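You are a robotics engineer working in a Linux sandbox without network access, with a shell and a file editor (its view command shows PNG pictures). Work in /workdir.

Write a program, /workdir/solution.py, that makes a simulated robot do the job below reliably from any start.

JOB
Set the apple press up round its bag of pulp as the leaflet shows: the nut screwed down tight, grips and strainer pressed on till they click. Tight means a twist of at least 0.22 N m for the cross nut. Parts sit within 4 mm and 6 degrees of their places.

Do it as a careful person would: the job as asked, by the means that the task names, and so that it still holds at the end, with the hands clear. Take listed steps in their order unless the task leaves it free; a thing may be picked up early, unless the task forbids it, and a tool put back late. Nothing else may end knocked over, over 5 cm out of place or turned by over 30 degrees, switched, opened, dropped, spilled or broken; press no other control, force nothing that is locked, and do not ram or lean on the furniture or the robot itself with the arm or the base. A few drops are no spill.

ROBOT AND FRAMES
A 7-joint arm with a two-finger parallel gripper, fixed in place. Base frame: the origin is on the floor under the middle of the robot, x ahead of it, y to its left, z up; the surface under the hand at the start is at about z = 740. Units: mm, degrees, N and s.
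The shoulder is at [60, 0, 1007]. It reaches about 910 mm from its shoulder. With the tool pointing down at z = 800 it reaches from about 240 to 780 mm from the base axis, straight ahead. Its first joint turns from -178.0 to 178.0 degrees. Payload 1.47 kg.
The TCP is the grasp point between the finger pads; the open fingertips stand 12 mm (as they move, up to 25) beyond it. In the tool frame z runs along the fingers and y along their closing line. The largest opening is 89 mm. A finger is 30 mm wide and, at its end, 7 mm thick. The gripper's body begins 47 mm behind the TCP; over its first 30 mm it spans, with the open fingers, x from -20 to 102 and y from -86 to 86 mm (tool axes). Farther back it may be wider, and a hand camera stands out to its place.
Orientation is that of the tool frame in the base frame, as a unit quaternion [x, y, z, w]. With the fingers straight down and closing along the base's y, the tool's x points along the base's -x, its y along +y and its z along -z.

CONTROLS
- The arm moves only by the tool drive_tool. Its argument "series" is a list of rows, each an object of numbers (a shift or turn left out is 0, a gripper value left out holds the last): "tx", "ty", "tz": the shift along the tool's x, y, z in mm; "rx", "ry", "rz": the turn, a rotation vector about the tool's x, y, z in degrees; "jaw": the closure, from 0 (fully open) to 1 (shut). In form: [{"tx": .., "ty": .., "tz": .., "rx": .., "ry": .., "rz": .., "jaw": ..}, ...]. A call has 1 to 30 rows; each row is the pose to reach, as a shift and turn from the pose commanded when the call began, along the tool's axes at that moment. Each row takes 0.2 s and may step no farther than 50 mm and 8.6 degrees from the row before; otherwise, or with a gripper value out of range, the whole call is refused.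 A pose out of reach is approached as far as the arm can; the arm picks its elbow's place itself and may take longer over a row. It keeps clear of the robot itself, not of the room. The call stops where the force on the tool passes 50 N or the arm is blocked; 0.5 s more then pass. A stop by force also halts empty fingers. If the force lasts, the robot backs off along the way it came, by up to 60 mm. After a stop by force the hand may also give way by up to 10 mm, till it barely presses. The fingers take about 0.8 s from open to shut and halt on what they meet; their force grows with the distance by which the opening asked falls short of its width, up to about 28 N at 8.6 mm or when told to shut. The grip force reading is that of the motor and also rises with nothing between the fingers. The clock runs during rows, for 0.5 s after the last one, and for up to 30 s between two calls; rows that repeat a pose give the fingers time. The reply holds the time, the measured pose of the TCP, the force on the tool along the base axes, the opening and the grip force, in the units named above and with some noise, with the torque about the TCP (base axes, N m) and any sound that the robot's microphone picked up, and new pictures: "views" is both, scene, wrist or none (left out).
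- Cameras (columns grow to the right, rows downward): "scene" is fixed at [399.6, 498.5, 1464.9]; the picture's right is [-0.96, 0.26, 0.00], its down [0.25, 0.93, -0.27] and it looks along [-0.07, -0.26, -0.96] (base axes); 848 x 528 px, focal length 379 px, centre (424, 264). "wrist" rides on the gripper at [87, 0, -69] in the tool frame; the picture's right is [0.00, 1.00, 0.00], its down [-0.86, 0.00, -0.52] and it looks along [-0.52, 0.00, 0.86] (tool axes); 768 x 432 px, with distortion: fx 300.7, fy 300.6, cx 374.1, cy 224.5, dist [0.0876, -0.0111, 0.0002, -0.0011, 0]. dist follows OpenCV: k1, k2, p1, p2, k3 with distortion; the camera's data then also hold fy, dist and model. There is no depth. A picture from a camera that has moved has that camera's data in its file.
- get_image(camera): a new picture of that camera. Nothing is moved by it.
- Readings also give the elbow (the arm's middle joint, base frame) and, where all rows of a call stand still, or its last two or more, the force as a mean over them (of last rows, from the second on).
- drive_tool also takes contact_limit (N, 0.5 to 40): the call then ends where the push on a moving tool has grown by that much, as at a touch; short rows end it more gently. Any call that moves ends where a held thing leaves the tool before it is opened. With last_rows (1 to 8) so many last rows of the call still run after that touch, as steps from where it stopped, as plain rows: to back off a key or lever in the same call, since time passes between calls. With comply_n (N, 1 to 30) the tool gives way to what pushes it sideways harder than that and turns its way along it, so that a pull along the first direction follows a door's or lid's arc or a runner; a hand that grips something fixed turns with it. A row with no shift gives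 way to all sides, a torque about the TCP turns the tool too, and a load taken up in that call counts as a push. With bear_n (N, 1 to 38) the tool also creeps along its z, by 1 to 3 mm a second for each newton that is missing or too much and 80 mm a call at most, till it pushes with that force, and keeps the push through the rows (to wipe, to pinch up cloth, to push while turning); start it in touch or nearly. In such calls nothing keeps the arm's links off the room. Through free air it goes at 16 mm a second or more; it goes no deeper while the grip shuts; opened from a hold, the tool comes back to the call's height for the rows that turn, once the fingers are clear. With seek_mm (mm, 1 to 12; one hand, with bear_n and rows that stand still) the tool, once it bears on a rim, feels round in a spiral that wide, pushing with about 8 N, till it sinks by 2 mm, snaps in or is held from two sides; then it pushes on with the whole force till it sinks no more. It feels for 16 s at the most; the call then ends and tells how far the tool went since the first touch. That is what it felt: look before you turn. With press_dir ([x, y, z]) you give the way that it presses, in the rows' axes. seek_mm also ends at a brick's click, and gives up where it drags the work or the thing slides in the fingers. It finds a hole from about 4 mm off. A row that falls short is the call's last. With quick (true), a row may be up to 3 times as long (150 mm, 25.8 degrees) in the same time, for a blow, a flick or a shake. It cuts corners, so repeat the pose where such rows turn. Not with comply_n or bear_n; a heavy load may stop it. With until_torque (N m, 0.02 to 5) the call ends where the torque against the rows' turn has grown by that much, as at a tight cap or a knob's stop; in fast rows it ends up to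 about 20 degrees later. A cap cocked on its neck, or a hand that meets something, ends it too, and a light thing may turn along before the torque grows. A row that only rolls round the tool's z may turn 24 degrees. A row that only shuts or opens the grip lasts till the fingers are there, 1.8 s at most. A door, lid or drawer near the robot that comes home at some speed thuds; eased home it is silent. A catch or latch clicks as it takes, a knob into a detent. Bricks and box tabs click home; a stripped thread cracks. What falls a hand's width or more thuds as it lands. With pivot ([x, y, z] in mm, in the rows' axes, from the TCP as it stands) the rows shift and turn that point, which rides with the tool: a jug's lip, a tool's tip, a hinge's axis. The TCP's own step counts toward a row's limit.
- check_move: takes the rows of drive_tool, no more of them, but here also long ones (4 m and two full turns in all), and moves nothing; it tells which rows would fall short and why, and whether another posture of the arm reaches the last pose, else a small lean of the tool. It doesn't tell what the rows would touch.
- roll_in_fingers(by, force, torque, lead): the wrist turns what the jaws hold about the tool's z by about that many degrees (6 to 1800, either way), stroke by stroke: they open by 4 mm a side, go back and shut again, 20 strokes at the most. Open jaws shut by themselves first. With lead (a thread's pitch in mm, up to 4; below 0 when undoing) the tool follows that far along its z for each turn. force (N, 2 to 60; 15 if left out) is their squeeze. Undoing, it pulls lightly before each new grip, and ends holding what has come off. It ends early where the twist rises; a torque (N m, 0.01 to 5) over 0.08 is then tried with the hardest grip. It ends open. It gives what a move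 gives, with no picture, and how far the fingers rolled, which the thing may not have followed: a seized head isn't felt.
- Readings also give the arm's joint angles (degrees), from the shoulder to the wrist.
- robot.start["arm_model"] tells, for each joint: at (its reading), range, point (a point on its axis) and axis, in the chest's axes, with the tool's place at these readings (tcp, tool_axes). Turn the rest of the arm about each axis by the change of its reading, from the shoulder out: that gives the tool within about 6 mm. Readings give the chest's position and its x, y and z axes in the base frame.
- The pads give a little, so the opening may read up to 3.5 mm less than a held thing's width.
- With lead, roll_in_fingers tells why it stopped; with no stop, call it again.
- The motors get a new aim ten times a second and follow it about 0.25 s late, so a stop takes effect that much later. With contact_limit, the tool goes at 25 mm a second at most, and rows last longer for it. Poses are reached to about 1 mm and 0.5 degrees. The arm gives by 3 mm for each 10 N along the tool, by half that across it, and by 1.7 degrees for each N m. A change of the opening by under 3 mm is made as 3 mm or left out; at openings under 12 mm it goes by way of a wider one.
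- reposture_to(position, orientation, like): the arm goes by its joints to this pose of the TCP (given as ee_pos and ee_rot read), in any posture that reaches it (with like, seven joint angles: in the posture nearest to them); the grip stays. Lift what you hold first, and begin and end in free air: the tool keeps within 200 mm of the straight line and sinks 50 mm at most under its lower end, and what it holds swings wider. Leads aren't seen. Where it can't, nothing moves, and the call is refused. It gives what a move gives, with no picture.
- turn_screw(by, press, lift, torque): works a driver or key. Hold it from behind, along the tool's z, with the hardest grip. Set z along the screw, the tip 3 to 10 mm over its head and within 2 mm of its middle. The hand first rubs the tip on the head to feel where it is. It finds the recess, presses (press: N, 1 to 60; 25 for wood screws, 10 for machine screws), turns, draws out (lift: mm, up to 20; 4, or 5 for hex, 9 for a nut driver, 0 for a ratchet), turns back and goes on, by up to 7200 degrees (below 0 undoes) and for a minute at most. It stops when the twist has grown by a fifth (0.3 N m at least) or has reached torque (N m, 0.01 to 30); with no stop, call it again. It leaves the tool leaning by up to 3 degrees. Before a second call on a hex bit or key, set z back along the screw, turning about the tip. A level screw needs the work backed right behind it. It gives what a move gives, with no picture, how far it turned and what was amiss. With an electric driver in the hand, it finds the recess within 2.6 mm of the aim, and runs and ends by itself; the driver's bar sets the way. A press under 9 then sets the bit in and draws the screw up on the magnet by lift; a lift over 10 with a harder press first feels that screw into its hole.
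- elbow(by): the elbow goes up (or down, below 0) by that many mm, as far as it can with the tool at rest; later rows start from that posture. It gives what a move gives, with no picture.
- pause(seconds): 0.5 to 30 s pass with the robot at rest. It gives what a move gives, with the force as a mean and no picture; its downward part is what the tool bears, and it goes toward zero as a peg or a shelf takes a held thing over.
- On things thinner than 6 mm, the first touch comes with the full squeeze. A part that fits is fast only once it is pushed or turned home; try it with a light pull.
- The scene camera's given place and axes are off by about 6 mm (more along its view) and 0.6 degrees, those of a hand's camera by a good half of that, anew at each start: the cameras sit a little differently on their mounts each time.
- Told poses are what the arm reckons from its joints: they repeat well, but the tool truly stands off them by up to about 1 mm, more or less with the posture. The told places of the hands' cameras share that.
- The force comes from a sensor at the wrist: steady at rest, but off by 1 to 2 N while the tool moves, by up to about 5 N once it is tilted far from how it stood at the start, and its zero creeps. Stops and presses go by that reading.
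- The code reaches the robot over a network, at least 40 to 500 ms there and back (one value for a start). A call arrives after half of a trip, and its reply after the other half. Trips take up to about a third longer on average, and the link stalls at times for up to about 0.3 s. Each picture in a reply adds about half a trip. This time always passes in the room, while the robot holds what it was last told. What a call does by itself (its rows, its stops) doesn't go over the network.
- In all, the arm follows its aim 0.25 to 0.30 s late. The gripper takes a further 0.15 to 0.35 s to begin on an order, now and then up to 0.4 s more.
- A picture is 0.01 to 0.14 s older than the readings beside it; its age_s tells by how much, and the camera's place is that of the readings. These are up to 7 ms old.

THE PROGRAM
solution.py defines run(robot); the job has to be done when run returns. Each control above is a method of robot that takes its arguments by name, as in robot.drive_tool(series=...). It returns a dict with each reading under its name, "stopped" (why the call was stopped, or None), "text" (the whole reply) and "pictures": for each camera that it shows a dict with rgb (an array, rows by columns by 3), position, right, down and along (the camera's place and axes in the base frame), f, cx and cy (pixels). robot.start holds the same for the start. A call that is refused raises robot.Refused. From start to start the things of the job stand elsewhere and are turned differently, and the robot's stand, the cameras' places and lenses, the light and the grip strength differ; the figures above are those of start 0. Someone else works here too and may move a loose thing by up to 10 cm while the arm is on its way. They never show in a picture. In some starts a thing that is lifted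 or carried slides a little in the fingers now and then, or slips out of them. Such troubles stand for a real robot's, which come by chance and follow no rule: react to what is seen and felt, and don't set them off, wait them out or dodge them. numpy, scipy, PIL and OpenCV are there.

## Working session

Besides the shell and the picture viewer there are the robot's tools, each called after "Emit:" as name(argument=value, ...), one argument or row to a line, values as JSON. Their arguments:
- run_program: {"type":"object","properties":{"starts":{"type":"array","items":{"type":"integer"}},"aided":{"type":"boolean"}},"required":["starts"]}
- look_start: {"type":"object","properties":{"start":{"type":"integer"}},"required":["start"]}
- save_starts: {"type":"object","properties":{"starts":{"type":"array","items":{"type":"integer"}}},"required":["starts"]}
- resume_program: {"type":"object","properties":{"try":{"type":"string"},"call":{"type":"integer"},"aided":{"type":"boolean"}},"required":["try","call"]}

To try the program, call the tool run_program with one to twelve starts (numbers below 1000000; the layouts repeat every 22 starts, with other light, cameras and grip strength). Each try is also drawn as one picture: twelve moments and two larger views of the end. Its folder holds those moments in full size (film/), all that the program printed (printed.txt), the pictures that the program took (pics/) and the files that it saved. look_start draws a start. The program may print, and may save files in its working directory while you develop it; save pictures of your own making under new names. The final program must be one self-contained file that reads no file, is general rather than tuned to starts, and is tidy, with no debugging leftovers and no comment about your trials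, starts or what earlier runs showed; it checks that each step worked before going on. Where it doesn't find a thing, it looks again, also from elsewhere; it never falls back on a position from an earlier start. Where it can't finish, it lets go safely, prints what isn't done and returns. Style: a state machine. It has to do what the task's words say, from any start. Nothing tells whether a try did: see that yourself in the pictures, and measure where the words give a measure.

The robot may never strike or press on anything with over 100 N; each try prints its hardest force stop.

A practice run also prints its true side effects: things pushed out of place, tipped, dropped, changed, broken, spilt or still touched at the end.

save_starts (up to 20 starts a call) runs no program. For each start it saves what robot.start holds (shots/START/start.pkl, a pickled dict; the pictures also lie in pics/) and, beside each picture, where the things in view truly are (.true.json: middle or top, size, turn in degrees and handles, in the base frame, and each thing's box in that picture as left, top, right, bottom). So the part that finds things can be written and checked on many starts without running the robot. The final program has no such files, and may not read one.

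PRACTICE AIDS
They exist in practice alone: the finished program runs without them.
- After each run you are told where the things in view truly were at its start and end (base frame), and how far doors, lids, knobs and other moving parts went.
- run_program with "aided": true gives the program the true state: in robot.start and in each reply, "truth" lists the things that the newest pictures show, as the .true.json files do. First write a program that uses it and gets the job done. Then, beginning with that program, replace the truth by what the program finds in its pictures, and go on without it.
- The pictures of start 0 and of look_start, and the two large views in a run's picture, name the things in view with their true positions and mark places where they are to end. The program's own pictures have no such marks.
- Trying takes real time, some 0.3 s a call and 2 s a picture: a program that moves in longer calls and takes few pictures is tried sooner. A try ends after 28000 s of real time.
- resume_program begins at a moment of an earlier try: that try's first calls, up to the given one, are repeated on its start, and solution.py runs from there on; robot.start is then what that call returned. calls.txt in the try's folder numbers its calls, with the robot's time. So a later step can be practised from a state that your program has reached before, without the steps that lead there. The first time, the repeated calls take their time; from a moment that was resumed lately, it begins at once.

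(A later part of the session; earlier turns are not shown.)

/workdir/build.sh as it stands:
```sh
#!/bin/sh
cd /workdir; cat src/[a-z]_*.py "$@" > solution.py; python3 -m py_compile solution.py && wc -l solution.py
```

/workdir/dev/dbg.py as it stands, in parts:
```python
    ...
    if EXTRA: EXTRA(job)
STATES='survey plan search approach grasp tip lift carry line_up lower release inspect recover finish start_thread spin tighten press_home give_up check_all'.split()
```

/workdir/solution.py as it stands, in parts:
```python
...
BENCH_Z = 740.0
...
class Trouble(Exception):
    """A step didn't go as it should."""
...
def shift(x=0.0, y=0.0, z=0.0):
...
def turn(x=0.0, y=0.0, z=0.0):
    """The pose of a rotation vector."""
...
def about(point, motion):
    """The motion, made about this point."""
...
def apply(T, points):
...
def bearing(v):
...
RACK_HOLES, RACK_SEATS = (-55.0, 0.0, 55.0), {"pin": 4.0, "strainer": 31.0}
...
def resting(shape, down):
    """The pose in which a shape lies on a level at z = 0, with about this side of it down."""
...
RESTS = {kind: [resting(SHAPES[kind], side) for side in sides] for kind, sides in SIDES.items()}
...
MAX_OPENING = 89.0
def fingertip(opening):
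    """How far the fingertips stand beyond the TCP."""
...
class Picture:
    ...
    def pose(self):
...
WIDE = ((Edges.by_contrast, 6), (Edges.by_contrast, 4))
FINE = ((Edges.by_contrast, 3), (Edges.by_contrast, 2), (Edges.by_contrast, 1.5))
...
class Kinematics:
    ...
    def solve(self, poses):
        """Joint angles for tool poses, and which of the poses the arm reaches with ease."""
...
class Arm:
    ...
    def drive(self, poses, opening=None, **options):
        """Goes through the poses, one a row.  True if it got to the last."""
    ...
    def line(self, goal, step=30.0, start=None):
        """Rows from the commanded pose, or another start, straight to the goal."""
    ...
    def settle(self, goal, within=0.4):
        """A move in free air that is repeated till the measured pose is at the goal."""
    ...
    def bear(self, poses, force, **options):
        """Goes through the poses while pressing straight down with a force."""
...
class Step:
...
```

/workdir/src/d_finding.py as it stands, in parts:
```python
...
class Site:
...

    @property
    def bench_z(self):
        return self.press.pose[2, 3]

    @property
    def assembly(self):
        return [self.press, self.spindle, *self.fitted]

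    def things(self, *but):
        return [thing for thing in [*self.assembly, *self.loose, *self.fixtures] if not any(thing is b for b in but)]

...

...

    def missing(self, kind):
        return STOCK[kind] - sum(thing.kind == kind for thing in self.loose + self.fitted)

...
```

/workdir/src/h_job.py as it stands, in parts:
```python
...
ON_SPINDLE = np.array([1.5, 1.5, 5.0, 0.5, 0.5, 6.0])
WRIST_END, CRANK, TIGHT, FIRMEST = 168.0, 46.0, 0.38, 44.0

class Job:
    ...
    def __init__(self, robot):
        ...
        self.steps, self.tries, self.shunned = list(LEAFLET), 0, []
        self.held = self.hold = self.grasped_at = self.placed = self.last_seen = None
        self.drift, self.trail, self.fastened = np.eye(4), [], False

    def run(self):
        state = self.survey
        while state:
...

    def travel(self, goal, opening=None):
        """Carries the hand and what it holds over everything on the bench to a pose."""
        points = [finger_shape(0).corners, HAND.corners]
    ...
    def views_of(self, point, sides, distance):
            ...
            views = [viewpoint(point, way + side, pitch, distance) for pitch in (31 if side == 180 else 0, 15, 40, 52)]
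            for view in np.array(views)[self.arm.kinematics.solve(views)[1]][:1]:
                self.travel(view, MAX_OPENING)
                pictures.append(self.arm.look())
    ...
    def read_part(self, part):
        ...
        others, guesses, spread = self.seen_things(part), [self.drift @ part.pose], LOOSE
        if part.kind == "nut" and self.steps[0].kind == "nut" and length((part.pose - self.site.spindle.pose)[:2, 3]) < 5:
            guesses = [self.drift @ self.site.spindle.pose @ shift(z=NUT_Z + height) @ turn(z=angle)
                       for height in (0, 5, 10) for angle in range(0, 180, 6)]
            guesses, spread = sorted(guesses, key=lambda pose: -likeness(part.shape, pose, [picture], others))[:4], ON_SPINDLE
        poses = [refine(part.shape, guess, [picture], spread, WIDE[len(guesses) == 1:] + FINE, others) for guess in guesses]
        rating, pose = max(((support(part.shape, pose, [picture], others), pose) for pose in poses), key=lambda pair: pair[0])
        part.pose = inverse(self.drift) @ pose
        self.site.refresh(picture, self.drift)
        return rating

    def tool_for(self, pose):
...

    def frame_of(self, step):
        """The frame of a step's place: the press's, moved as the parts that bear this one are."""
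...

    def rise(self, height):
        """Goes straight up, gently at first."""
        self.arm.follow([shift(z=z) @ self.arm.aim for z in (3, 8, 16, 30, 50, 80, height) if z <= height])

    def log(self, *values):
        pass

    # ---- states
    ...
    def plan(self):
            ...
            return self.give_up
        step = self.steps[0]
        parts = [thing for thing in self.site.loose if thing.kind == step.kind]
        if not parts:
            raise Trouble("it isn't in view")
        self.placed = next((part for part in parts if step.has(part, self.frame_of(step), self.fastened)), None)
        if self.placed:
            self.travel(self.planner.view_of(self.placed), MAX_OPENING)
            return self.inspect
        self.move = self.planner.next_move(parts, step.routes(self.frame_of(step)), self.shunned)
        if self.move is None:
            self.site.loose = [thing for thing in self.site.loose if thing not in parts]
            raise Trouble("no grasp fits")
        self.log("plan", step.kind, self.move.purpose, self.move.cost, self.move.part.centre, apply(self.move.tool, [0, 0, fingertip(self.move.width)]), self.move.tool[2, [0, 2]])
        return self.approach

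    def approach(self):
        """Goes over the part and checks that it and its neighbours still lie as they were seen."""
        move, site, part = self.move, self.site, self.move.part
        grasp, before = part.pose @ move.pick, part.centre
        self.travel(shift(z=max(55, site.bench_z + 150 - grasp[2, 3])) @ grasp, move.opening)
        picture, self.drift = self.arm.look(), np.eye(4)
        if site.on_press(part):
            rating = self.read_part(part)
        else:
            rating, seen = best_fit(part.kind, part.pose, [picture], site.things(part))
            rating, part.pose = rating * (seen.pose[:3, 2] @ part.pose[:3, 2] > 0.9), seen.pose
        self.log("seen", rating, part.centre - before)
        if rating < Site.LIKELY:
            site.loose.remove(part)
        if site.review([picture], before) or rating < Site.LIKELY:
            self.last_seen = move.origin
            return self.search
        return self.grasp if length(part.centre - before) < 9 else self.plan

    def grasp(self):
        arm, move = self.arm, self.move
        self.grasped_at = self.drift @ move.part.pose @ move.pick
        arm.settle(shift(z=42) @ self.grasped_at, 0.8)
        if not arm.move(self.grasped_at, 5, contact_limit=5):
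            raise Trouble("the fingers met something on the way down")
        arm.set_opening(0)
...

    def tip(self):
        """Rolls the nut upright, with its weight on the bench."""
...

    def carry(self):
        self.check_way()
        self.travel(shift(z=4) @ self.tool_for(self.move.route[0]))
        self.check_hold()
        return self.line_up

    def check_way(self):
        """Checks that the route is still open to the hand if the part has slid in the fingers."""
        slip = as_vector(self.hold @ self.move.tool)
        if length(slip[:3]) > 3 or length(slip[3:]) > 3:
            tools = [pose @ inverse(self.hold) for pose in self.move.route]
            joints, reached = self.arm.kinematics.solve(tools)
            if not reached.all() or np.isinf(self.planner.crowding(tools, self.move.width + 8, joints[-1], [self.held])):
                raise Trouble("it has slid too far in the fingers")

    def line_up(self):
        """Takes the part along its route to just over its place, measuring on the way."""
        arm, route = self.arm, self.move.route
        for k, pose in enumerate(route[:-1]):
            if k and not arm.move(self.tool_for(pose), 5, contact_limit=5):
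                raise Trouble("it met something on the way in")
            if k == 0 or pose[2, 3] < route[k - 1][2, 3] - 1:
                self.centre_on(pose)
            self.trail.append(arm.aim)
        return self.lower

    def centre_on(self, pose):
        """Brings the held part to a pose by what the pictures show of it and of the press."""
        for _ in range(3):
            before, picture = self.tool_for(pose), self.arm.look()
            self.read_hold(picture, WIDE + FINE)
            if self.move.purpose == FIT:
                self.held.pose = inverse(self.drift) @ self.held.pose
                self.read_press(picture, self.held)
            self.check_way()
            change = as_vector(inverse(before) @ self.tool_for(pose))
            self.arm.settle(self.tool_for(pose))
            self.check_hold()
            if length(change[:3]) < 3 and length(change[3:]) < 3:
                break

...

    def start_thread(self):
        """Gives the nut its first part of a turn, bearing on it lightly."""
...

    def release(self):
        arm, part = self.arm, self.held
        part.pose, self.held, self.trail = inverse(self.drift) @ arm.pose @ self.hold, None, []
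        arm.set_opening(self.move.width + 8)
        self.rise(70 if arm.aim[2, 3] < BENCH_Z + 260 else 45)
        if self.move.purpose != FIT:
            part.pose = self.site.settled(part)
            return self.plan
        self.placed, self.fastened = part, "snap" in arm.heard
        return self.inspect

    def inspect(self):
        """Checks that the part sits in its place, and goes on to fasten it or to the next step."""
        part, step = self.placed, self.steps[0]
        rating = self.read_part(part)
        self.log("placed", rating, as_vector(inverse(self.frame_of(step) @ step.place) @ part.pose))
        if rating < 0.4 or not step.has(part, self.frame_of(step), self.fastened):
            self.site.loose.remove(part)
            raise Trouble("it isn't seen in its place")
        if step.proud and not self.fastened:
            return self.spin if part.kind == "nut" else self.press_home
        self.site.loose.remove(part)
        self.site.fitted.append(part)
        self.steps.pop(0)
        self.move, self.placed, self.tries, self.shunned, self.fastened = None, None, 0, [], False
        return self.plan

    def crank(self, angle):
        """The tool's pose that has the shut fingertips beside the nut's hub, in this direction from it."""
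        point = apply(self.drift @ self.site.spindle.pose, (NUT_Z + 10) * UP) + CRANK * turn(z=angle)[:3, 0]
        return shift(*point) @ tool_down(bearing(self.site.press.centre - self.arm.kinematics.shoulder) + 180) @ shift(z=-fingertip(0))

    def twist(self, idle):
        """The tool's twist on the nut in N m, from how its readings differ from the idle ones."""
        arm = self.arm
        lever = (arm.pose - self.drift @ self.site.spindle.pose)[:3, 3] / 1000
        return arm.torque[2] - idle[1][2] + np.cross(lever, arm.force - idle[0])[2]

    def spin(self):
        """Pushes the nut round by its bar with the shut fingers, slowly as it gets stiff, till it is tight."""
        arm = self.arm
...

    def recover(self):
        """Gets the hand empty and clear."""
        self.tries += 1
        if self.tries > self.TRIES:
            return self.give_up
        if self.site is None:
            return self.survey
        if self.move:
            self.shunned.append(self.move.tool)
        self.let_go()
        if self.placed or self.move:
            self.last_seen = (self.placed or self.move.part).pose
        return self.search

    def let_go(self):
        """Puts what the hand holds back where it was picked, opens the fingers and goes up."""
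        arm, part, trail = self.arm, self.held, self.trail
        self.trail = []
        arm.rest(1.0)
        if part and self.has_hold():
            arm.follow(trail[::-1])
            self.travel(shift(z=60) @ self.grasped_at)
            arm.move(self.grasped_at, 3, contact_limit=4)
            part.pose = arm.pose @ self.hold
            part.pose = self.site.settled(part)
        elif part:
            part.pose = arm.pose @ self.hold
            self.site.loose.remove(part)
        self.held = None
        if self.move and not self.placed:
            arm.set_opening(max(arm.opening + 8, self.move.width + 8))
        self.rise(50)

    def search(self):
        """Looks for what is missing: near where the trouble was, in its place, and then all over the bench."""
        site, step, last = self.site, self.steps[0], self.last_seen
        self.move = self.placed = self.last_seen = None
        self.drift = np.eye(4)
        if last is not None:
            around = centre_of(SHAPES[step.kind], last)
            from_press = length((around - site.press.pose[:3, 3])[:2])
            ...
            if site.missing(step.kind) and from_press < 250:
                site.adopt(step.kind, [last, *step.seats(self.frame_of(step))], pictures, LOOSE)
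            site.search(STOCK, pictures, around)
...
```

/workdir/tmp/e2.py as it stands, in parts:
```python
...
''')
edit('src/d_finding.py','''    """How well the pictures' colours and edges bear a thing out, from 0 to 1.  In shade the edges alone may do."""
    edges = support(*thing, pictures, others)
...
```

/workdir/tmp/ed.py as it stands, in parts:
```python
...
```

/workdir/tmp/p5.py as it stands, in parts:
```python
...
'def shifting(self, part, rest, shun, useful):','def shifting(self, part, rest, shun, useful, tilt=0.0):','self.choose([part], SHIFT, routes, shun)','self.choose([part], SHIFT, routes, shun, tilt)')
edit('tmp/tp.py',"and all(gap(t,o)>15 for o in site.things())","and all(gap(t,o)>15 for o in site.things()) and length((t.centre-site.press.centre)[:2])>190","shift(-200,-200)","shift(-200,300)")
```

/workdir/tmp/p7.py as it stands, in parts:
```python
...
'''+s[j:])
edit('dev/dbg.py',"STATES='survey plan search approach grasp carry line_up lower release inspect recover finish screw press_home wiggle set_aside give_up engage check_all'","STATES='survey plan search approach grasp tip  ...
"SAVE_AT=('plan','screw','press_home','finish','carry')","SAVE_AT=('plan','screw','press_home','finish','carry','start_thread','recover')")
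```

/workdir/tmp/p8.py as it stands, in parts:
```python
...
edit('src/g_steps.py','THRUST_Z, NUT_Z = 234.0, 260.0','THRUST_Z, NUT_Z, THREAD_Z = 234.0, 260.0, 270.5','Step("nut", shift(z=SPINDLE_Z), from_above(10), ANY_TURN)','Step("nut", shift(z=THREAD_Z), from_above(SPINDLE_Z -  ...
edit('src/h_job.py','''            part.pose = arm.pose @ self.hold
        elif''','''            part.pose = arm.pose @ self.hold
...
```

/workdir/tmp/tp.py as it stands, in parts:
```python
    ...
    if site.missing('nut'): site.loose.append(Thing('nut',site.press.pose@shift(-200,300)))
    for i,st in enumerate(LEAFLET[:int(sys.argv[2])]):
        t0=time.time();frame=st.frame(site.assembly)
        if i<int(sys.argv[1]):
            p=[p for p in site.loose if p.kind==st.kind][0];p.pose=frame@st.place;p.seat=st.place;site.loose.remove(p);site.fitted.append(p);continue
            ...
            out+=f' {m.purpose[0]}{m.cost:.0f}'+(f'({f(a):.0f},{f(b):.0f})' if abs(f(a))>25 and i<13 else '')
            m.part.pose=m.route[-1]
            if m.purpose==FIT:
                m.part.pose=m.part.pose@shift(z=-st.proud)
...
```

```bash
cd /workdir/tmp; python3 - <<'EOF'
from ed import *
edit('tmp/tp.py',"            m.part.pose=m.route[-1]\n","            tl=length(as_vector(inverse(m.pick)@m.tool)[3:])\n            if tl>1: out+=f'<TILT{tl:.0f} r{length((m.part.centre-K.shoulder)[:2]):.0f}>'\n            m.part.pose=m.route[-1]\n",
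"    for i,st in enumerate(LEAFLET[:int(sys.argv[2])]):\n","    for i,st in enumerate(LEAFLET[:int(sys.argv[2])]):\n        if 'NONE' in out: break\n")
EOF
ls ../shots | tr '\n' ' '; export OMP_NUM_THREADS=1; (python3 tp.py 0 18 0 1 2 3 4 5 6 7 8 9 10 > o1.txt 2>&1) & (python3 tp.py 0 18 11 12 13 14 15 16 17 18 19 20 21 > o2.txt 2>&1); wait; cat o1.txt o2.txt | sed 's/|[a-z]* f[0-4]\(([-0-9,]*)\)\?|/|/g; s/|[a-z]* f[0-4]\(([-0-9,]*)\)\?|/|/g; s/|[a-z]* f[0-4]\(([-0-9,]*)\)\?|/|/g;s/|[a-z]* f[0-4]\(([-0-9,]*)\)\?|/|/g'
```

```text
0 1 10 11 12 13 14 15 16 17 18 19 2 20 21 22 23 24 25 26 27 28 29 3 30 31 32 33 34 35 36 37 38 39 4 5 6 7 8 9 900 901 902 903 904 905 906 907 908 909 910 911 912 913 914 915 916 917 918 919 == 0 |nu s2 t5 f1|st f2
== 1 |nu t4 f1|st f2
== 2 |nu t3 f0|st f2
== 3 |bl f5|st f2
== 4 |bl f5(-40,-40)|nu t3 f1|st f2
== 5 |bl f5(40,40)|nu s1 t3 f0|st f2
== 6 |nu t3 f1|st f2
== 7 |nu s2<TILT28 r829> t3 f0|st f2
== 8 |bl f5|nu t3 f1|st f2
== 9 |bl f5|nu s1 t4 f1|di f6|st f3
== 10 |nu s1 t3 f0|st f2
== 11 |bl f7|nu s1 t3 f1|di f7|st f3
== 12 |bl f6|bl f9|bl f9|nu s1 t3 f0|st f2
== 13 |nu s0 t3 f0|st f2
== 14 |gr f4|st f2
== 15 |bl f5|nu t3 f1|st f2
== 16 |bl f7|nu t3 f0|st f3
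== 17 |nu s2 t3 f1|di f6|st f3
== 18 |bl f9|nu t4 f1|st f2
== 19 |re f5|nu t3 f1|di f6|st f2
== 20 |nu t3 f2|st f2
== 21 |nu t3 f0|st f2
```

```bash
cd /workdir; cat > tmp/e4.py <<'EOF'
from ed import *
J='src/h_job.py'
between(J,'HOPS = ','WRIST_END,','''HOPS = [(0, 0), (0, 0), (1.2, 0), (-1.2, 0), (0, 1.2), (0, -1.2), (1.2, 1.2), (-1.2, -1.2), (1.2, -1.2), (-1.2, 1.2),
        (2.4, 0), (-2.4, 0), (0, 2.4), (0, -2.4)]
ON_THREAD = np.array([1.5, 1.5, 5.0, 0.5, 0.5, 6.0])
''')
edit(J,'''    def run(self):
''','''    @property
    def step(self):
        return self.steps[0]

    @property
    def frame(self):
        return self.step.frame(self.site.assembly)

    def run(self):
''',
'''            for view in np.array(views)[self.arm.kinematics.solve(views)[1]][:1]:
''','''            for view in [view for view in views if self.can_stand(view, MAX_OPENING)][:1]:
''',
'''    def travel(self, goal, opening=None):
''','''    def can_stand(self, tool, opening):
        """Whether the arm reaches a pose, and has ample room there and above it."""
        joints, reached = self.arm.kinematics.solve(tool)
        return reached[0] and (self.planner is None or self.planner.clearance([tool], opening, joints[0]) > 10)

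    def travel(self, goal, opening=None):
''',
'''        if part.kind == "nut" and self.steps[0].kind == "nut" and''','''        if part.kind == "nut" and self.step.kind == "nut" and''',
'''[picture], others))[:4], ON_SPINDLE''','''[picture], others))[:4], ON_THREAD''',
'''        part.pose = inverse(self.drift) @ pose
        self.site.refresh(picture, self.drift)
        return rating
''','''        part.pose = inverse(self.drift) @ pose
        self.site.refresh(self.step.concerned(self.site.assembly), picture, self.drift)
        return rating, picture
''')
between(J,'    def frame_of(','    def log(','''    def rise(self, height):
        """Goes straight up, gently at first, as far as the arm reaches."""
        poses = [shift(z=z) @ self.arm.aim for z in (3, 8, 16, 30, 50, 80, height) if z <= height]
        reached = self.arm.kinematics.solve(poses)[1]
        self.arm.follow([pose for k, pose in enumerate(poses) if k < 4 or reached[k]])

''')
between(J,'        step = self.steps[0]\n        parts = [thing','    def tip(self):','''        step = self.step
        parts = [thing for thing in self.site.loose if thing.kind == step.kind]
        if not parts:
            raise Trouble("it isn't in view")
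        self.placed = next((part for part in parts if step.has(part, self.frame, self.fastened)), None)
        if self.placed:
            self.travel(self.planner.view_of(self.placed), MAX_OPENING)
            return self.inspect
        misplaced = [part for part in parts if self.site.on_press(part)]
        self.move = self.planner.next_move(misplaced or parts, step.routes(self.frame), self.shunned)
        if self.move is None:
            self.site.loose = [thing for thing in self.site.loose if thing not in parts]
            raise Trouble("no grasp fits")
        self.planned_in = self.frame
        self.log("plan", step.kind, self.move.purpose, self.move.cost, self.move.part.centre, apply(self.move.tool, [0, 0, fingertip(self.move.width)]), self.move.tool[2, [0, 2]])
        return self.approach

    def approach(self):
        """Goes over the part and checks that it and its neighbours still lie as they were seen."""
        move, site, part = self.move, self.site, self.move.part
        ready, before = part.pose @ move.pick @ shift(z=-move.back), part.centre
        height = max(ready[2, 3] + 55, site.bench_z + 150)
        hovers = [shift(z=height - pose[2, 3]) @ pose for pose in (ready @ shift(z=-back) for back in (60, 30, 0))]
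        self.travel(next((pose for pose in hovers[:-1] if self.can_stand(pose, move.opening)), hovers[-1]), move.opening)
        self.drift = np.eye(4)
        if site.on_press(part):
            rating, picture = self.read_part(part)
        else:
            picture = self.arm.look()
            rating = site.find_again(part, picture)
        self.log("seen", rating, part.centre - before)
        if rating < Site.LIKELY:
            site.loose.remove(part)
        if site.review([picture], before) or rating < Site.LIKELY:
            self.last_seen = move.origin
            return self.search
        change = as_vector(inverse(move.origin) @ part.pose)
        return self.grasp if length(part.centre - before) < 9 and length(change[3:]) < 12 else self.plan

    def grasp(self):
        arm, move = self.arm, self.move
        goal = self.grasped_at = self.drift @ move.part.pose @ move.pick
        ready = goal @ shift(z=-move.back)
        arm.follow([shift(z=arm.aim[2, 3] - ready[2, 3]) @ ready, shift(z=50) @ ready])
        arm.settle(shift(z=42) @ ready, 0.8)
        if not arm.drive(arm.line(ready, 5) + arm.line(goal, 5, ready), contact_limit=5):
            if length((arm.pose - goal)[:3, 3]) > 2.5:
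                raise Trouble("the fingers met something on the way down")
            arm.move(shift(z=1) @ arm.aim)
        arm.set_opening(0)
        self.log("grasp", arm.opening, move.width, as_vector(inverse(self.grasped_at) @ arm.pose), arm.force)
        if not -4.5 < arm.opening - move.width < 2.5 or arm.opening < 0.6:
            raise Trouble("the fingers didn't close on it")
        self.hold, self.drift = inverse(move.tool), np.eye(4)
        if move.purpose == TIP:
            return self.tip
        self.held = move.part
        return self.lift

''')
between(J,'    def carry(self):','    def start_thread(','''    def carry(self):
        """Takes the part to the start of its route; if it has slid in the fingers, of a route that is still open."""
        move = self.move
        if self.has_slid():
            routes = self.step.routes(self.planned_in) if move.purpose == FIT else [move.route]
            move.route = self.planner.best_route(self.held, self.hold, move.width, routes)
            if move.route is None:
                raise Trouble("it has slid too far in the fingers")
            move.tool = inverse(self.hold)
        self.travel(shift(z=4) @ self.tool_for(move.route[0]))
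        self.check_hold()
        return self.line_up

    def has_slid(self):
        slip = as_vector(self.hold @ self.move.tool)
        return length(slip[:3]) > 4 or length(slip[3:]) > 4

    def line_up(self):
        """Takes the part along its route to just over its place, measuring on the way."""
        arm, move = self.arm, self.move
        for k in range(len(move.route) - 1):
            if k and not arm.move(self.tool_for(move.route[k]), 5, contact_limit=5):
                raise Trouble("it met something on the way in")
            if k == 0 or move.route[k][2, 3] < move.route[k - 1][2, 3] - 1:
                self.centre_on(k)
            self.trail.append(arm.aim)
        return self.lower

    def centre_on(self, k):
        """Brings the held part to a pose of its route by what the pictures show of it and of what it has to meet."""
        arm, move, site = self.arm, self.move, self.site
        for _ in range(3):
            before, picture = self.tool_for(move.route[k]), arm.look()
            self.read_hold(picture, WIDE + FINE)
            if move.purpose == FIT:
                self.held.pose = inverse(self.drift) @ self.held.pose
                self.read_press(picture, self.held)
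                self.held.pose = inverse(self.drift) @ arm.pose @ self.hold
                site.refresh(self.step.concerned(site.assembly), picture, self.drift)
                move.route = [self.frame @ inverse(self.planned_in) @ pose for pose in move.route]
                self.log("frame", as_vector(inverse(site.press.pose) @ self.frame), as_vector(inverse(self.planned_in) @ self.frame))
                self.planned_in = self.frame
            if self.has_slid() and self.planner.best_route(self.held, self.hold, move.width, [move.route]) is None:
                raise Trouble("it has slid too far in the fingers")
            change = as_vector(inverse(before) @ self.tool_for(move.route[k]))
            arm.settle(self.tool_for(move.route[k]))
            self.check_hold()
            if length(change[:3]) < 3 and length(change[3:]) < 3:
                break

    def descend(self, aside, slack):
        """Lowers the part, shifted aside, till it touches.  Tells how far over its goal it then is."""
        arm, goal = self.arm, self.tool_for(self.move.route[-1])
        if self.move.purpose == FIT and self.step.gate:
            gate = self.step.frame(self.site.assembly, self.step.gate) - self.frame
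            if arm.aim[2, 3] - goal[2, 3] > 22:
                over = shift(*gate[:2, 3] + aside) @ goal
                way = [shift(z=arm.aim[2, 3] - goal[2, 3]) @ over] * 2
                if not arm.drive(way + arm.line(shift(z=18) @ over, 2, way[0]), contact_limit=4):
                    return arm.pose[2, 3] - goal[2, 3]
                aside = (0, 0)
        goal = shift(*aside) @ goal
        way = [shift(z=arm.aim[2, 3] - goal[2, 3]) @ goal] * 2
        if way[0][2, 3] > goal[2, 3] + slack + 9:
            way += arm.line(shift(z=slack + 8) @ goal, 3, way[0])
        arm.drive(way + arm.line(shift(z=-5) @ goal, 1.2, way[-1]), contact_limit=3.5)
        return arm.pose[2, 3] - goal[2, 3]

    def lower(self):
        """Lowers the part till it touches.  If that comes too early, it measures again and then tries round about."""
        arm, step, fitting = self.arm, self.step, self.move.purpose == FIT
        slack = 2.5 if fitting and step.kind != "dish" else 4.0
        for k, hop in enumerate(HOPS if fitting else HOPS[:2]):
            if k == 1:
                arm.move(shift(z=self.tool_for(self.move.route[-2])[2, 3] - arm.aim[2, 3]) @ arm.aim, 8)
                self.centre_on(-2)
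            elif k:
                arm.move(shift(z=max(3, 11 - height)) @ arm.aim, 4)
            height = self.descend(self.site.press.pose[:2, :2] @ hop, slack)
            self.check_hold()
            self.log("lowered", k, height, bool(arm.stopped), arm.force, (arm.pose - self.tool_for(self.move.route[-1]))[:2, 3] @ self.site.press.pose[:2, :2])
            if fitting and step.turns is ANY_TURN and k and height >= slack:
                height -= arm.pose[2, 3]
                arm.bear([arm.aim] * 2, 8, seek_mm=4)
                height += arm.pose[2, 3]
                self.log("sought", height, arm.force)
            if height < slack:
                return self.start_thread if step.kind == "nut" and fitting else self.release
        raise Trouble("it doesn't go into its place")

''')
between(J,'    def release(self):','    def crank(','''    def release(self):
        arm, part, move = self.arm, self.held, self.move
        part.pose, self.held, self.trail = inverse(self.drift) @ arm.pose @ self.hold, None, []
        arm.set_opening(move.width + 8)
        if abs(arm.aim[2, 1]) > 0.3 or move.purpose == TOPPLE:
            arm.move(arm.aim @ shift(z=-BACK), 8, opening=move.width + 14)
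        self.rise(70 if arm.aim[2, 3] < BENCH_Z + 260 else 45)
        if move.purpose == FIT:
            self.placed, self.fastened = part, "snap" in arm.heard
            return self.inspect
        if move.purpose == TOPPLE:
            self.site.loose.remove(part)
            self.last_seen = part.pose
            return self.search
        part.pose = self.site.settled(part)
        return self.plan

    def inspect(self):
        """Checks that the part sits in its place, and goes on to fasten it or to the next step."""
        part, step, site = self.placed, self.step, self.site
        rating, picture = self.read_part(part)
        self.log("placed", rating, as_vector(inverse(self.frame @ step.seat_of(part, self.frame)) @ part.pose))
        if rating < 0.4:
            site.loose.remove(part)
            raise Trouble("it isn't seen in its place")
        if not step.has(part, self.frame, self.fastened):
            self.placed, self.fastened = None, False
            return self.plan
        if step.proud and not self.fastened:
            return self.spin if part.kind == "nut" else self.press_home
        part.seat = step.seat_of(part, self.frame)
        if not step.proud:
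            x, y, _ = apply(inverse(site.press.pose), part.centre) - apply(part.seat, part.shape.middle)
            yaw = bearing((inverse(site.press.pose @ part.seat) @ part.pose)[:2, 0])
            part.pose = site.press.pose @ shift(x, y) @ part.seat @ about(part.shape.middle, turn(z=yaw))
            site.refresh([part], picture, self.drift)
        site.loose.remove(part)
        site.fitted.append(part)
        self.steps.pop(0)
        self.move, self.placed, self.tries, self.shunned, self.fastened = None, None, 0, [], False
        return self.plan

''')
between(J,'    def recover(self):','    def search(self):','''    def recover(self):
        """Gets the hand empty and clear."""
        arm, trail = self.arm, self.trail
        self.tries, self.trail = self.tries + 1, []
        if self.tries > self.TRIES:
            return self.give_up
        if self.site is None:
            return self.survey
        arm.rest(1.0)
        if self.move:
            self.shunned.append(self.move.tool)
        if self.held and self.has_hold():
            arm.follow([shift(z=max(0, pose[2, 3] - arm.aim[2, 3])) @ arm.aim for pose in trail[-1:]] + trail[::-1])
            return self.set_aside
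        if self.held:
            self.held.pose = arm.pose @ self.hold
            self.site.loose.remove(self.held)
        if self.move and not self.placed:
            arm.set_opening(max(arm.opening + 8, self.move.width + 8))
        self.held = None
        self.rise(50)
        if self.placed or self.move:
            self.last_seen = (self.placed or self.move.part).pose
        return self.search

    def set_aside(self):
        """Finds a place to put the held part down: where it came from, else a free spot."""
        move, part, planner = self.move, self.held, self.planner
        back = [[shift(z=z) @ move.origin @ turn(z=yaw) for z in (50, 0)] for yaw in self.step.turns if move.origin[2, 2] > 0.99]
        choices = [back] * (move.purpose == FIT and length((move.origin - self.site.press.pose)[:2, 3]) > 160)
        choices += [planner.to_free_spots(part, [rest]) for rest in RESTS[part.kind][:2]]
        choices += [planner.to_free_spots(part, [grounded(part.shape, -(self.grasped_at @ self.hold)[2, :3])])]
        for routes in filter(None, choices):
            route = planner.best_route(part, self.hold, move.width, routes)
            if route:
                move.route, move.purpose, move.tool, self.drift = route, SHIFT, inverse(self.hold), np.eye(4)
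                return self.carry
        return self.give_up

''')
edit(J,'''site, step, last = self.site, self.steps[0], self.last_seen''','''site, step, last = self.site, self.step, self.last_seen''',
'self.frame_of(step))], pictures','self.frame)], pictures',
'''        try:
            self.let_go()
''','''        """Puts what the hand holds back where it was picked, lets go and goes up."""
        arm = self.arm
        try:
            if self.held and self.has_hold():
                self.travel(shift(z=60) @ self.grasped_at)
                arm.move(self.grasped_at, 3, contact_limit=4)
            arm.set_opening(arm.opening + 10)
            self.rise(80)
''',
'self.held = self.hold = self.grasped_at =','self.held = self.hold = self.grasped_at = self.planned_in =')
edit('src/d_finding.py','''    def missing(self, kind):
''','''    def find_again(self, part, picture):
        """Measures a part on the bench anew, where it was or, if it has been moved, near by.  Gives its rating."""
        others = self.things(part)
        rated = [best_fit(part.kind, part.pose, [picture], others)]
        rest = resting(part.shape, -part.pose[2, :3])
        if rated[0][0] < 0.65 and part.kind not in RACK_SEATS:
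            middle = apply(inverse(self.press.pose), part.centre)[:2]
            view = TopView([picture], self.press.pose, middle - 200, middle + 200, others)
            for guess in view.guesses(part.shape, rest, 2):
                rating, thing = best_fit(part.kind, guess, [picture], others)
                rated.append((rating - 0.1 - any(overlap(thing, other) for other in others), thing))
        rating, seen = max(rated, key=lambda pair: pair[0])
        part.pose = seen.pose
        return rating

    def missing(self, kind):
''')
edit('dev/dbg.py',"give_up check_all'","give_up set_aside check_all'")
EOF
cd tmp; python3 e4.py; cd ..; ./build.sh dev/dbg.py dev/x.py; python3 -c "
import solution"
```

```text
2101 solution.py
```

```bash
cd /workdir; echo "Job.TRIES=8" > dev/x.py; ./build.sh dev/dbg.py dev/x.py
```

```text
2102 solution.py
```

Emit:
run_program(
  starts=[44,49,51,54],
)

```text
start 44: the program ran to its end; ended at 1514 s after 787 calls; force stops 0; side effects: none; picture: runs/023_start44/film.png
truly, at the start (base frame, mm): half plate middle [560.0, 166.0, 758.0], turned -46.0 degrees; half plate middle [661.0, 283.0, 758.0], turned -40.0 degrees; press block middle [625.0, -126.0, 752.0], turned -44.0 degrees; press block middle [406.0, 147.0, 752.0], turned 43.0 degrees; press block middle [455.0, 83.0, 752.0], turned 26.0 degrees; press block middle [506.0, 27.0, 752.0], turned 60.0 degrees; press block middle [569.0, -12.0, 752.0], turned 39.0 degrees; press block middle [653.0, -59.0, 752.0], turned -41.0 degrees; thrust plate middle [784.0, 105.0, 753.0], turned 94.0 degrees; blue juice dish middle [199.0, 344.0, 762.0], turned 47.0 degrees; green basket half middle [584.0, 580.0, 792.0], turned 68.0 degrees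; red basket half middle [232.0, 512.0, 792.0], turned 116.0 degrees; basket pin middle [117.0, 659.0, 795.0], turned -45.0 degrees; basket pin middle [156.0, 698.0, 795.0], turned -45.0 degrees; cross nut middle [11.0, 684.0, 755.0], turned 72.0 degrees; outlet strainer middle [79.0, 621.0, 791.0], turned -45.0 degrees
truly, at the end (base frame, mm): half plate middle [478.0, 402.0, 908.0], turned -45.0 degrees; half plate middle [425.0, 349.0, 908.0], turned 135.0 degrees; press block middle [425.0, 402.0, 930.0], turned 45.0 degrees; press block middle [424.0, 401.0, 962.0], turned 46.0 degrees; press block middle [425.0, 348.0, 946.0], turned -45.0 degrees; press block middle [478.0, 348.0, 962.0], turned -134.0 degrees; press block middle [478.0, 402.0, 946.0], turned -45.0 degrees; press block middle [479.0, 349.0, 930.0], turned 45.0 degrees; thrust plate middle [451.0, 377.0, 987.0], turned 133.0 degrees; blue juice dish middle [335.0, 260.0, 762.0], turned 135.0 degrees; green basket half middle [478.0, 402.0, 862.0], turned -45.0 degrees; red basket half middle [425.0, 350.0, 862.0], turned 134.0 degrees; basket pin middle [382.0, 446.0, 868.0], turned 2.0 degrees; basket pin middle [522.0, 305.0, 868.0], turned -166.0 degrees; cross nut middle [451.0, 377.0, 1020.0], turned -7.0 degrees; outlet strainer middle [353.0, 279.0, 818.0], turned 45.0 degrees
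block: the fingers didn't close on it
nut: it met something as it was tipped
The press is set up.

start 49: the program crashed; ended at 502 s after 187 calls; force stops 0; side effects: press pin is still touched; picture: runs/023_start49/film.png
truly, at the start (base frame, mm): half plate middle [484.0, -226.0, 758.0], turned -84.0 degrees; half plate middle [610.0, -213.0, 758.0], turned -117.0 degrees; press block middle [350.0, -100.0, 752.0], turned -162.0 degrees; press block middle [325.0, -291.0, 752.0], turned 8.0 degrees; press block middle [345.0, -247.0, 752.0], turned 0.0 degrees; press block middle [336.0, -533.0, 752.0], turned 163.0 degrees; press block middle [417.0, -368.0, 752.0], turned -5.0 degrees; press block middle [347.0, -465.0, 752.0], turned -8.0 degrees; thrust plate middle [611.0, -483.0, 753.0], turned -86.0 degrees; blue juice dish middle [310.0, 308.0, 762.0], turned 28.0 degrees; green basket half middle [758.0, 220.0, 792.0], turned -8.0 degrees; red basket half middle [493.0, 268.0, 792.0], turned -61.0 degrees; basket pin middle [499.0, 433.0, 795.0], turned -90.0 degrees; basket pin middle [554.0, 433.0, 795.0], turned -90.0 degrees; cross nut middle [362.0, 527.0, 755.0], turned 161.0 degrees; outlet strainer middle [445.0, 433.0, 791.0], turned -90.0 degrees
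truly, at the end (base frame, mm): half plate middle [484.0, -226.0, 758.0], turned -84.0 degrees; half plate middle [610.0, -213.0, 758.0], turned -117.0 degrees; press block middle [350.0, -100.0, 752.0], turned -162.0 degrees; press block middle [325.0, -291.0, 752.0], turned 8.0 degrees; press block middle [345.0, -247.0, 752.0], turned 0.0 degrees; press block middle [336.0, -533.0, 752.0], turned 163.0 degrees; press block middle [417.0, -368.0, 752.0], turned -5.0 degrees; press block middle [347.0, -465.0, 752.0], turned -8.0 degrees; thrust plate middle [611.0, -483.0, 753.0], turned -86.0 degrees; blue juice dish middle [310.0, 308.0, 762.0], turned 28.0 degrees; green basket half middle [572.0, 2.0, 862.0], turned -87.0 degrees; red basket half middle [496.0, -1.0, 862.0], turned 94.0 degrees; basket pin middle [535.0, -99.0, 994.0], turned 136.0 degrees; basket pin middle [529.0, 99.0, 869.0], turned -42.0 degrees; cross nut middle [362.0, 527.0, 755.0], turned 161.0 degrees; outlet strainer middle [445.0, 433.0, 791.0], turned -90.0 degrees
pin: it doesn't go into its place
Traceback (most recent call last):
  File "solution.py", line 2099, in run
    job.run()
    ~~~~~~~^^
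  File "solution.py", line 1514, in run
    state = state()
  File "solution.py", line 2075, in g
    try: return f(self)
                ~^^^^^^
  File "solution.py", line 1967, in set_aside
    choices = [back] * (move.purpose == FIT and length((move.origin - self.site.press.pose)[:2, 3]) > 160)
              ~~~~~~~^~~~~~~~~~~~~~~~~~~~~~~~~~~~~~~~~~~~~~~~~~~~~~~~~~~~~~~~~~~~~~~~~~~~~~~~~~~~~~~~~~~~~
TypeError: can't multiply sequence by non-int of type 'numpy.bool'

start 51: the program crashed; ended at 789 s after 324 calls; force stops 0; side effects: press block is still touched; picture: runs/023_start51/film.png
truly, at the start (base frame, mm): half plate middle [505.0, 225.0, 758.0], turned -44.0 degrees; half plate middle [600.0, 295.0, 758.0], turned -48.0 degrees; press block middle [358.0, 175.0, 752.0], turned 38.0 degrees; press block middle [293.0, 231.0, 752.0], turned 24.0 degrees; press block middle [424.0, 122.0, 752.0], turned 65.0 degrees; press block middle [483.0, 63.0, 752.0], turned 44.0 degrees; press block middle [573.0, 40.0, 752.0], turned 55.0 degrees; press block middle [759.0, 17.0, 752.0], turned 60.0 degrees; thrust plate middle [690.0, 116.0, 753.0], turned -125.0 degrees; blue juice dish middle [143.0, 387.0, 762.0], turned 24.0 degrees; green basket half middle [373.0, 610.0, 792.0], turned -115.0 degrees; red basket half middle [175.0, 536.0, 792.0], turned 138.0 degrees; basket pin middle [81.0, 694.0, 795.0], turned -45.0 degrees; basket pin middle [120.0, 733.0, 795.0], turned -45.0 degrees; cross nut middle [220.0, 813.0, 755.0], turned 163.0 degrees; outlet strainer middle [44.0, 656.0, 791.0], turned -45.0 degrees
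truly, at the end (base frame, mm): half plate middle [442.0, 436.0, 908.0], turned -47.0 degrees; half plate middle [389.0, 382.0, 908.0], turned 135.0 degrees; press block middle [424.0, 122.0, 752.0], turned 65.0 degrees; press block middle [483.0, 63.0, 752.0], turned 44.0 degrees; press block middle [388.0, 435.0, 949.0], turned 45.0 degrees; press block middle [759.0, 17.0, 752.0], turned 60.0 degrees; thrust plate middle [690.0, 116.0, 753.0], turned -125.0 degrees; blue juice dish middle [143.0, 387.0, 762.0], turned 24.0 degrees; green basket half middle [448.0, 439.0, 862.0], turned -49.0 degrees; red basket half middle [388.0, 384.0, 862.0], turned 134.0 degrees; basket pin middle [331.0, 485.0, 869.0], turned -129.0 degrees; basket pin middle [485.0, 340.0, 868.0], turned 1.0 degrees; outlet strainer middle [44.0, 656.0, 791.0], turned -45.0 degrees; yellow grip middle [679.0, -48.0, 752.0], turned -31.0 degrees; yellow grip middle [550.0, -83.0, 752.0], turned 157.0 degrees; apple press leaflet middle [820.0, 349.0, 873.0], turned -44.0 degrees
block: it doesn't go into its place
Traceback (most recent call last):
  File "solution.py", line 2099, in run
    job.run()
    ~~~~~~~^^
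  File "solution.py", line 1514, in run
    state = state()
  File "solution.py", line 2075, in g
    try: return f(self)
                ~^^^^^^
  File "solution.py", line 1967, in set_aside
    choices = [back] * (move.purpose == FIT and length((move.origin - self.site.press.pose)[:2, 3]) > 160)
              ~~~~~~~^~~~~~~~~~~~~~~~~~~~~~~~~~~~~~~~~~~~~~~~~~~~~~~~~~~~~~~~~~~~~~~~~~~~~~~~~~~~~~~~~~~~~
TypeError: can't multiply sequence by non-int of type 'numpy.bool'

start 54: the program ran to its end; ended at 1944 s after 1013 calls; force stops 0; side effects: none; picture: runs/023_start54/film.png
truly, at the start (base frame, mm): half plate middle [514.0, 229.0, 758.0], turned -37.0 degrees; half plate middle [594.0, 361.0, 758.0], turned -35.0 degrees; press block middle [196.0, 311.0, 752.0], turned -95.0 degrees; press block middle [280.0, 253.0, 752.0], turned 42.0 degrees; press block middle [425.0, 125.0, 752.0], turned 52.0 degrees; press block middle [476.0, 86.0, 752.0], turned 28.0 degrees; press block middle [622.0, -8.0, 752.0], turned -84.0 degrees; press block middle [522.0, 36.0, 752.0], turned -144.0 degrees; thrust plate middle [738.0, 133.0, 753.0], turned -98.0 degrees; blue juice dish middle [113.0, 388.0, 762.0], turned 64.0 degrees; green basket half middle [317.0, 699.0, 792.0], turned -125.0 degrees; red basket half middle [162.0, 575.0, 792.0], turned -41.0 degrees; basket pin middle [46.0, 730.0, 795.0], turned -45.0 degrees; basket pin middle [85.0, 769.0, 795.0], turned -45.0 degrees; cross nut middle [-114.0, 642.0, 755.0], turned 152.0 degrees; outlet strainer middle [8.0, 692.0, 791.0], turned -45.0 degrees
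truly, at the end (base frame, mm): half plate middle [404.0, 474.0, 908.0], turned -45.0 degrees; half plate middle [350.0, 422.0, 908.0], turned 135.0 degrees; press block middle [403.0, 422.0, 962.0], turned -135.0 degrees; press block middle [349.0, 475.0, 962.0], turned 45.0 degrees; press block middle [403.0, 475.0, 946.0], turned 136.0 degrees; press block middle [350.0, 421.0, 946.0], turned 135.0 degrees; press block middle [350.0, 475.0, 930.0], turned -135.0 degrees; press block middle [404.0, 421.0, 930.0], turned -135.0 degrees; thrust plate middle [380.0, 449.0, 987.0], turned -53.0 degrees; blue juice dish middle [113.0, 388.0, 762.0], turned 64.0 degrees; green basket half middle [405.0, 477.0, 862.0], turned -45.0 degrees; red basket half middle [352.0, 422.0, 862.0], turned 135.0 degrees; basket pin middle [309.0, 519.0, 868.0], turned 15.0 degrees; basket pin middle [582.0, 267.0, 746.0], turned 55.0 degrees; cross nut middle [380.0, 448.0, 1020.0], turned 24.0 degrees; outlet strainer middle [7.0, 691.0, 791.0], turned -45.0 degrees
pin: the arm was stopped on its way
pin: it isn't seen in its place
block: the arm was stopped on its way
nut: the arm was stopped on its way
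grip: it isn't seen in its place
grip: it isn't seen in its place
grip: it isn't seen in its place
Not done: grip, dish, strainer
```

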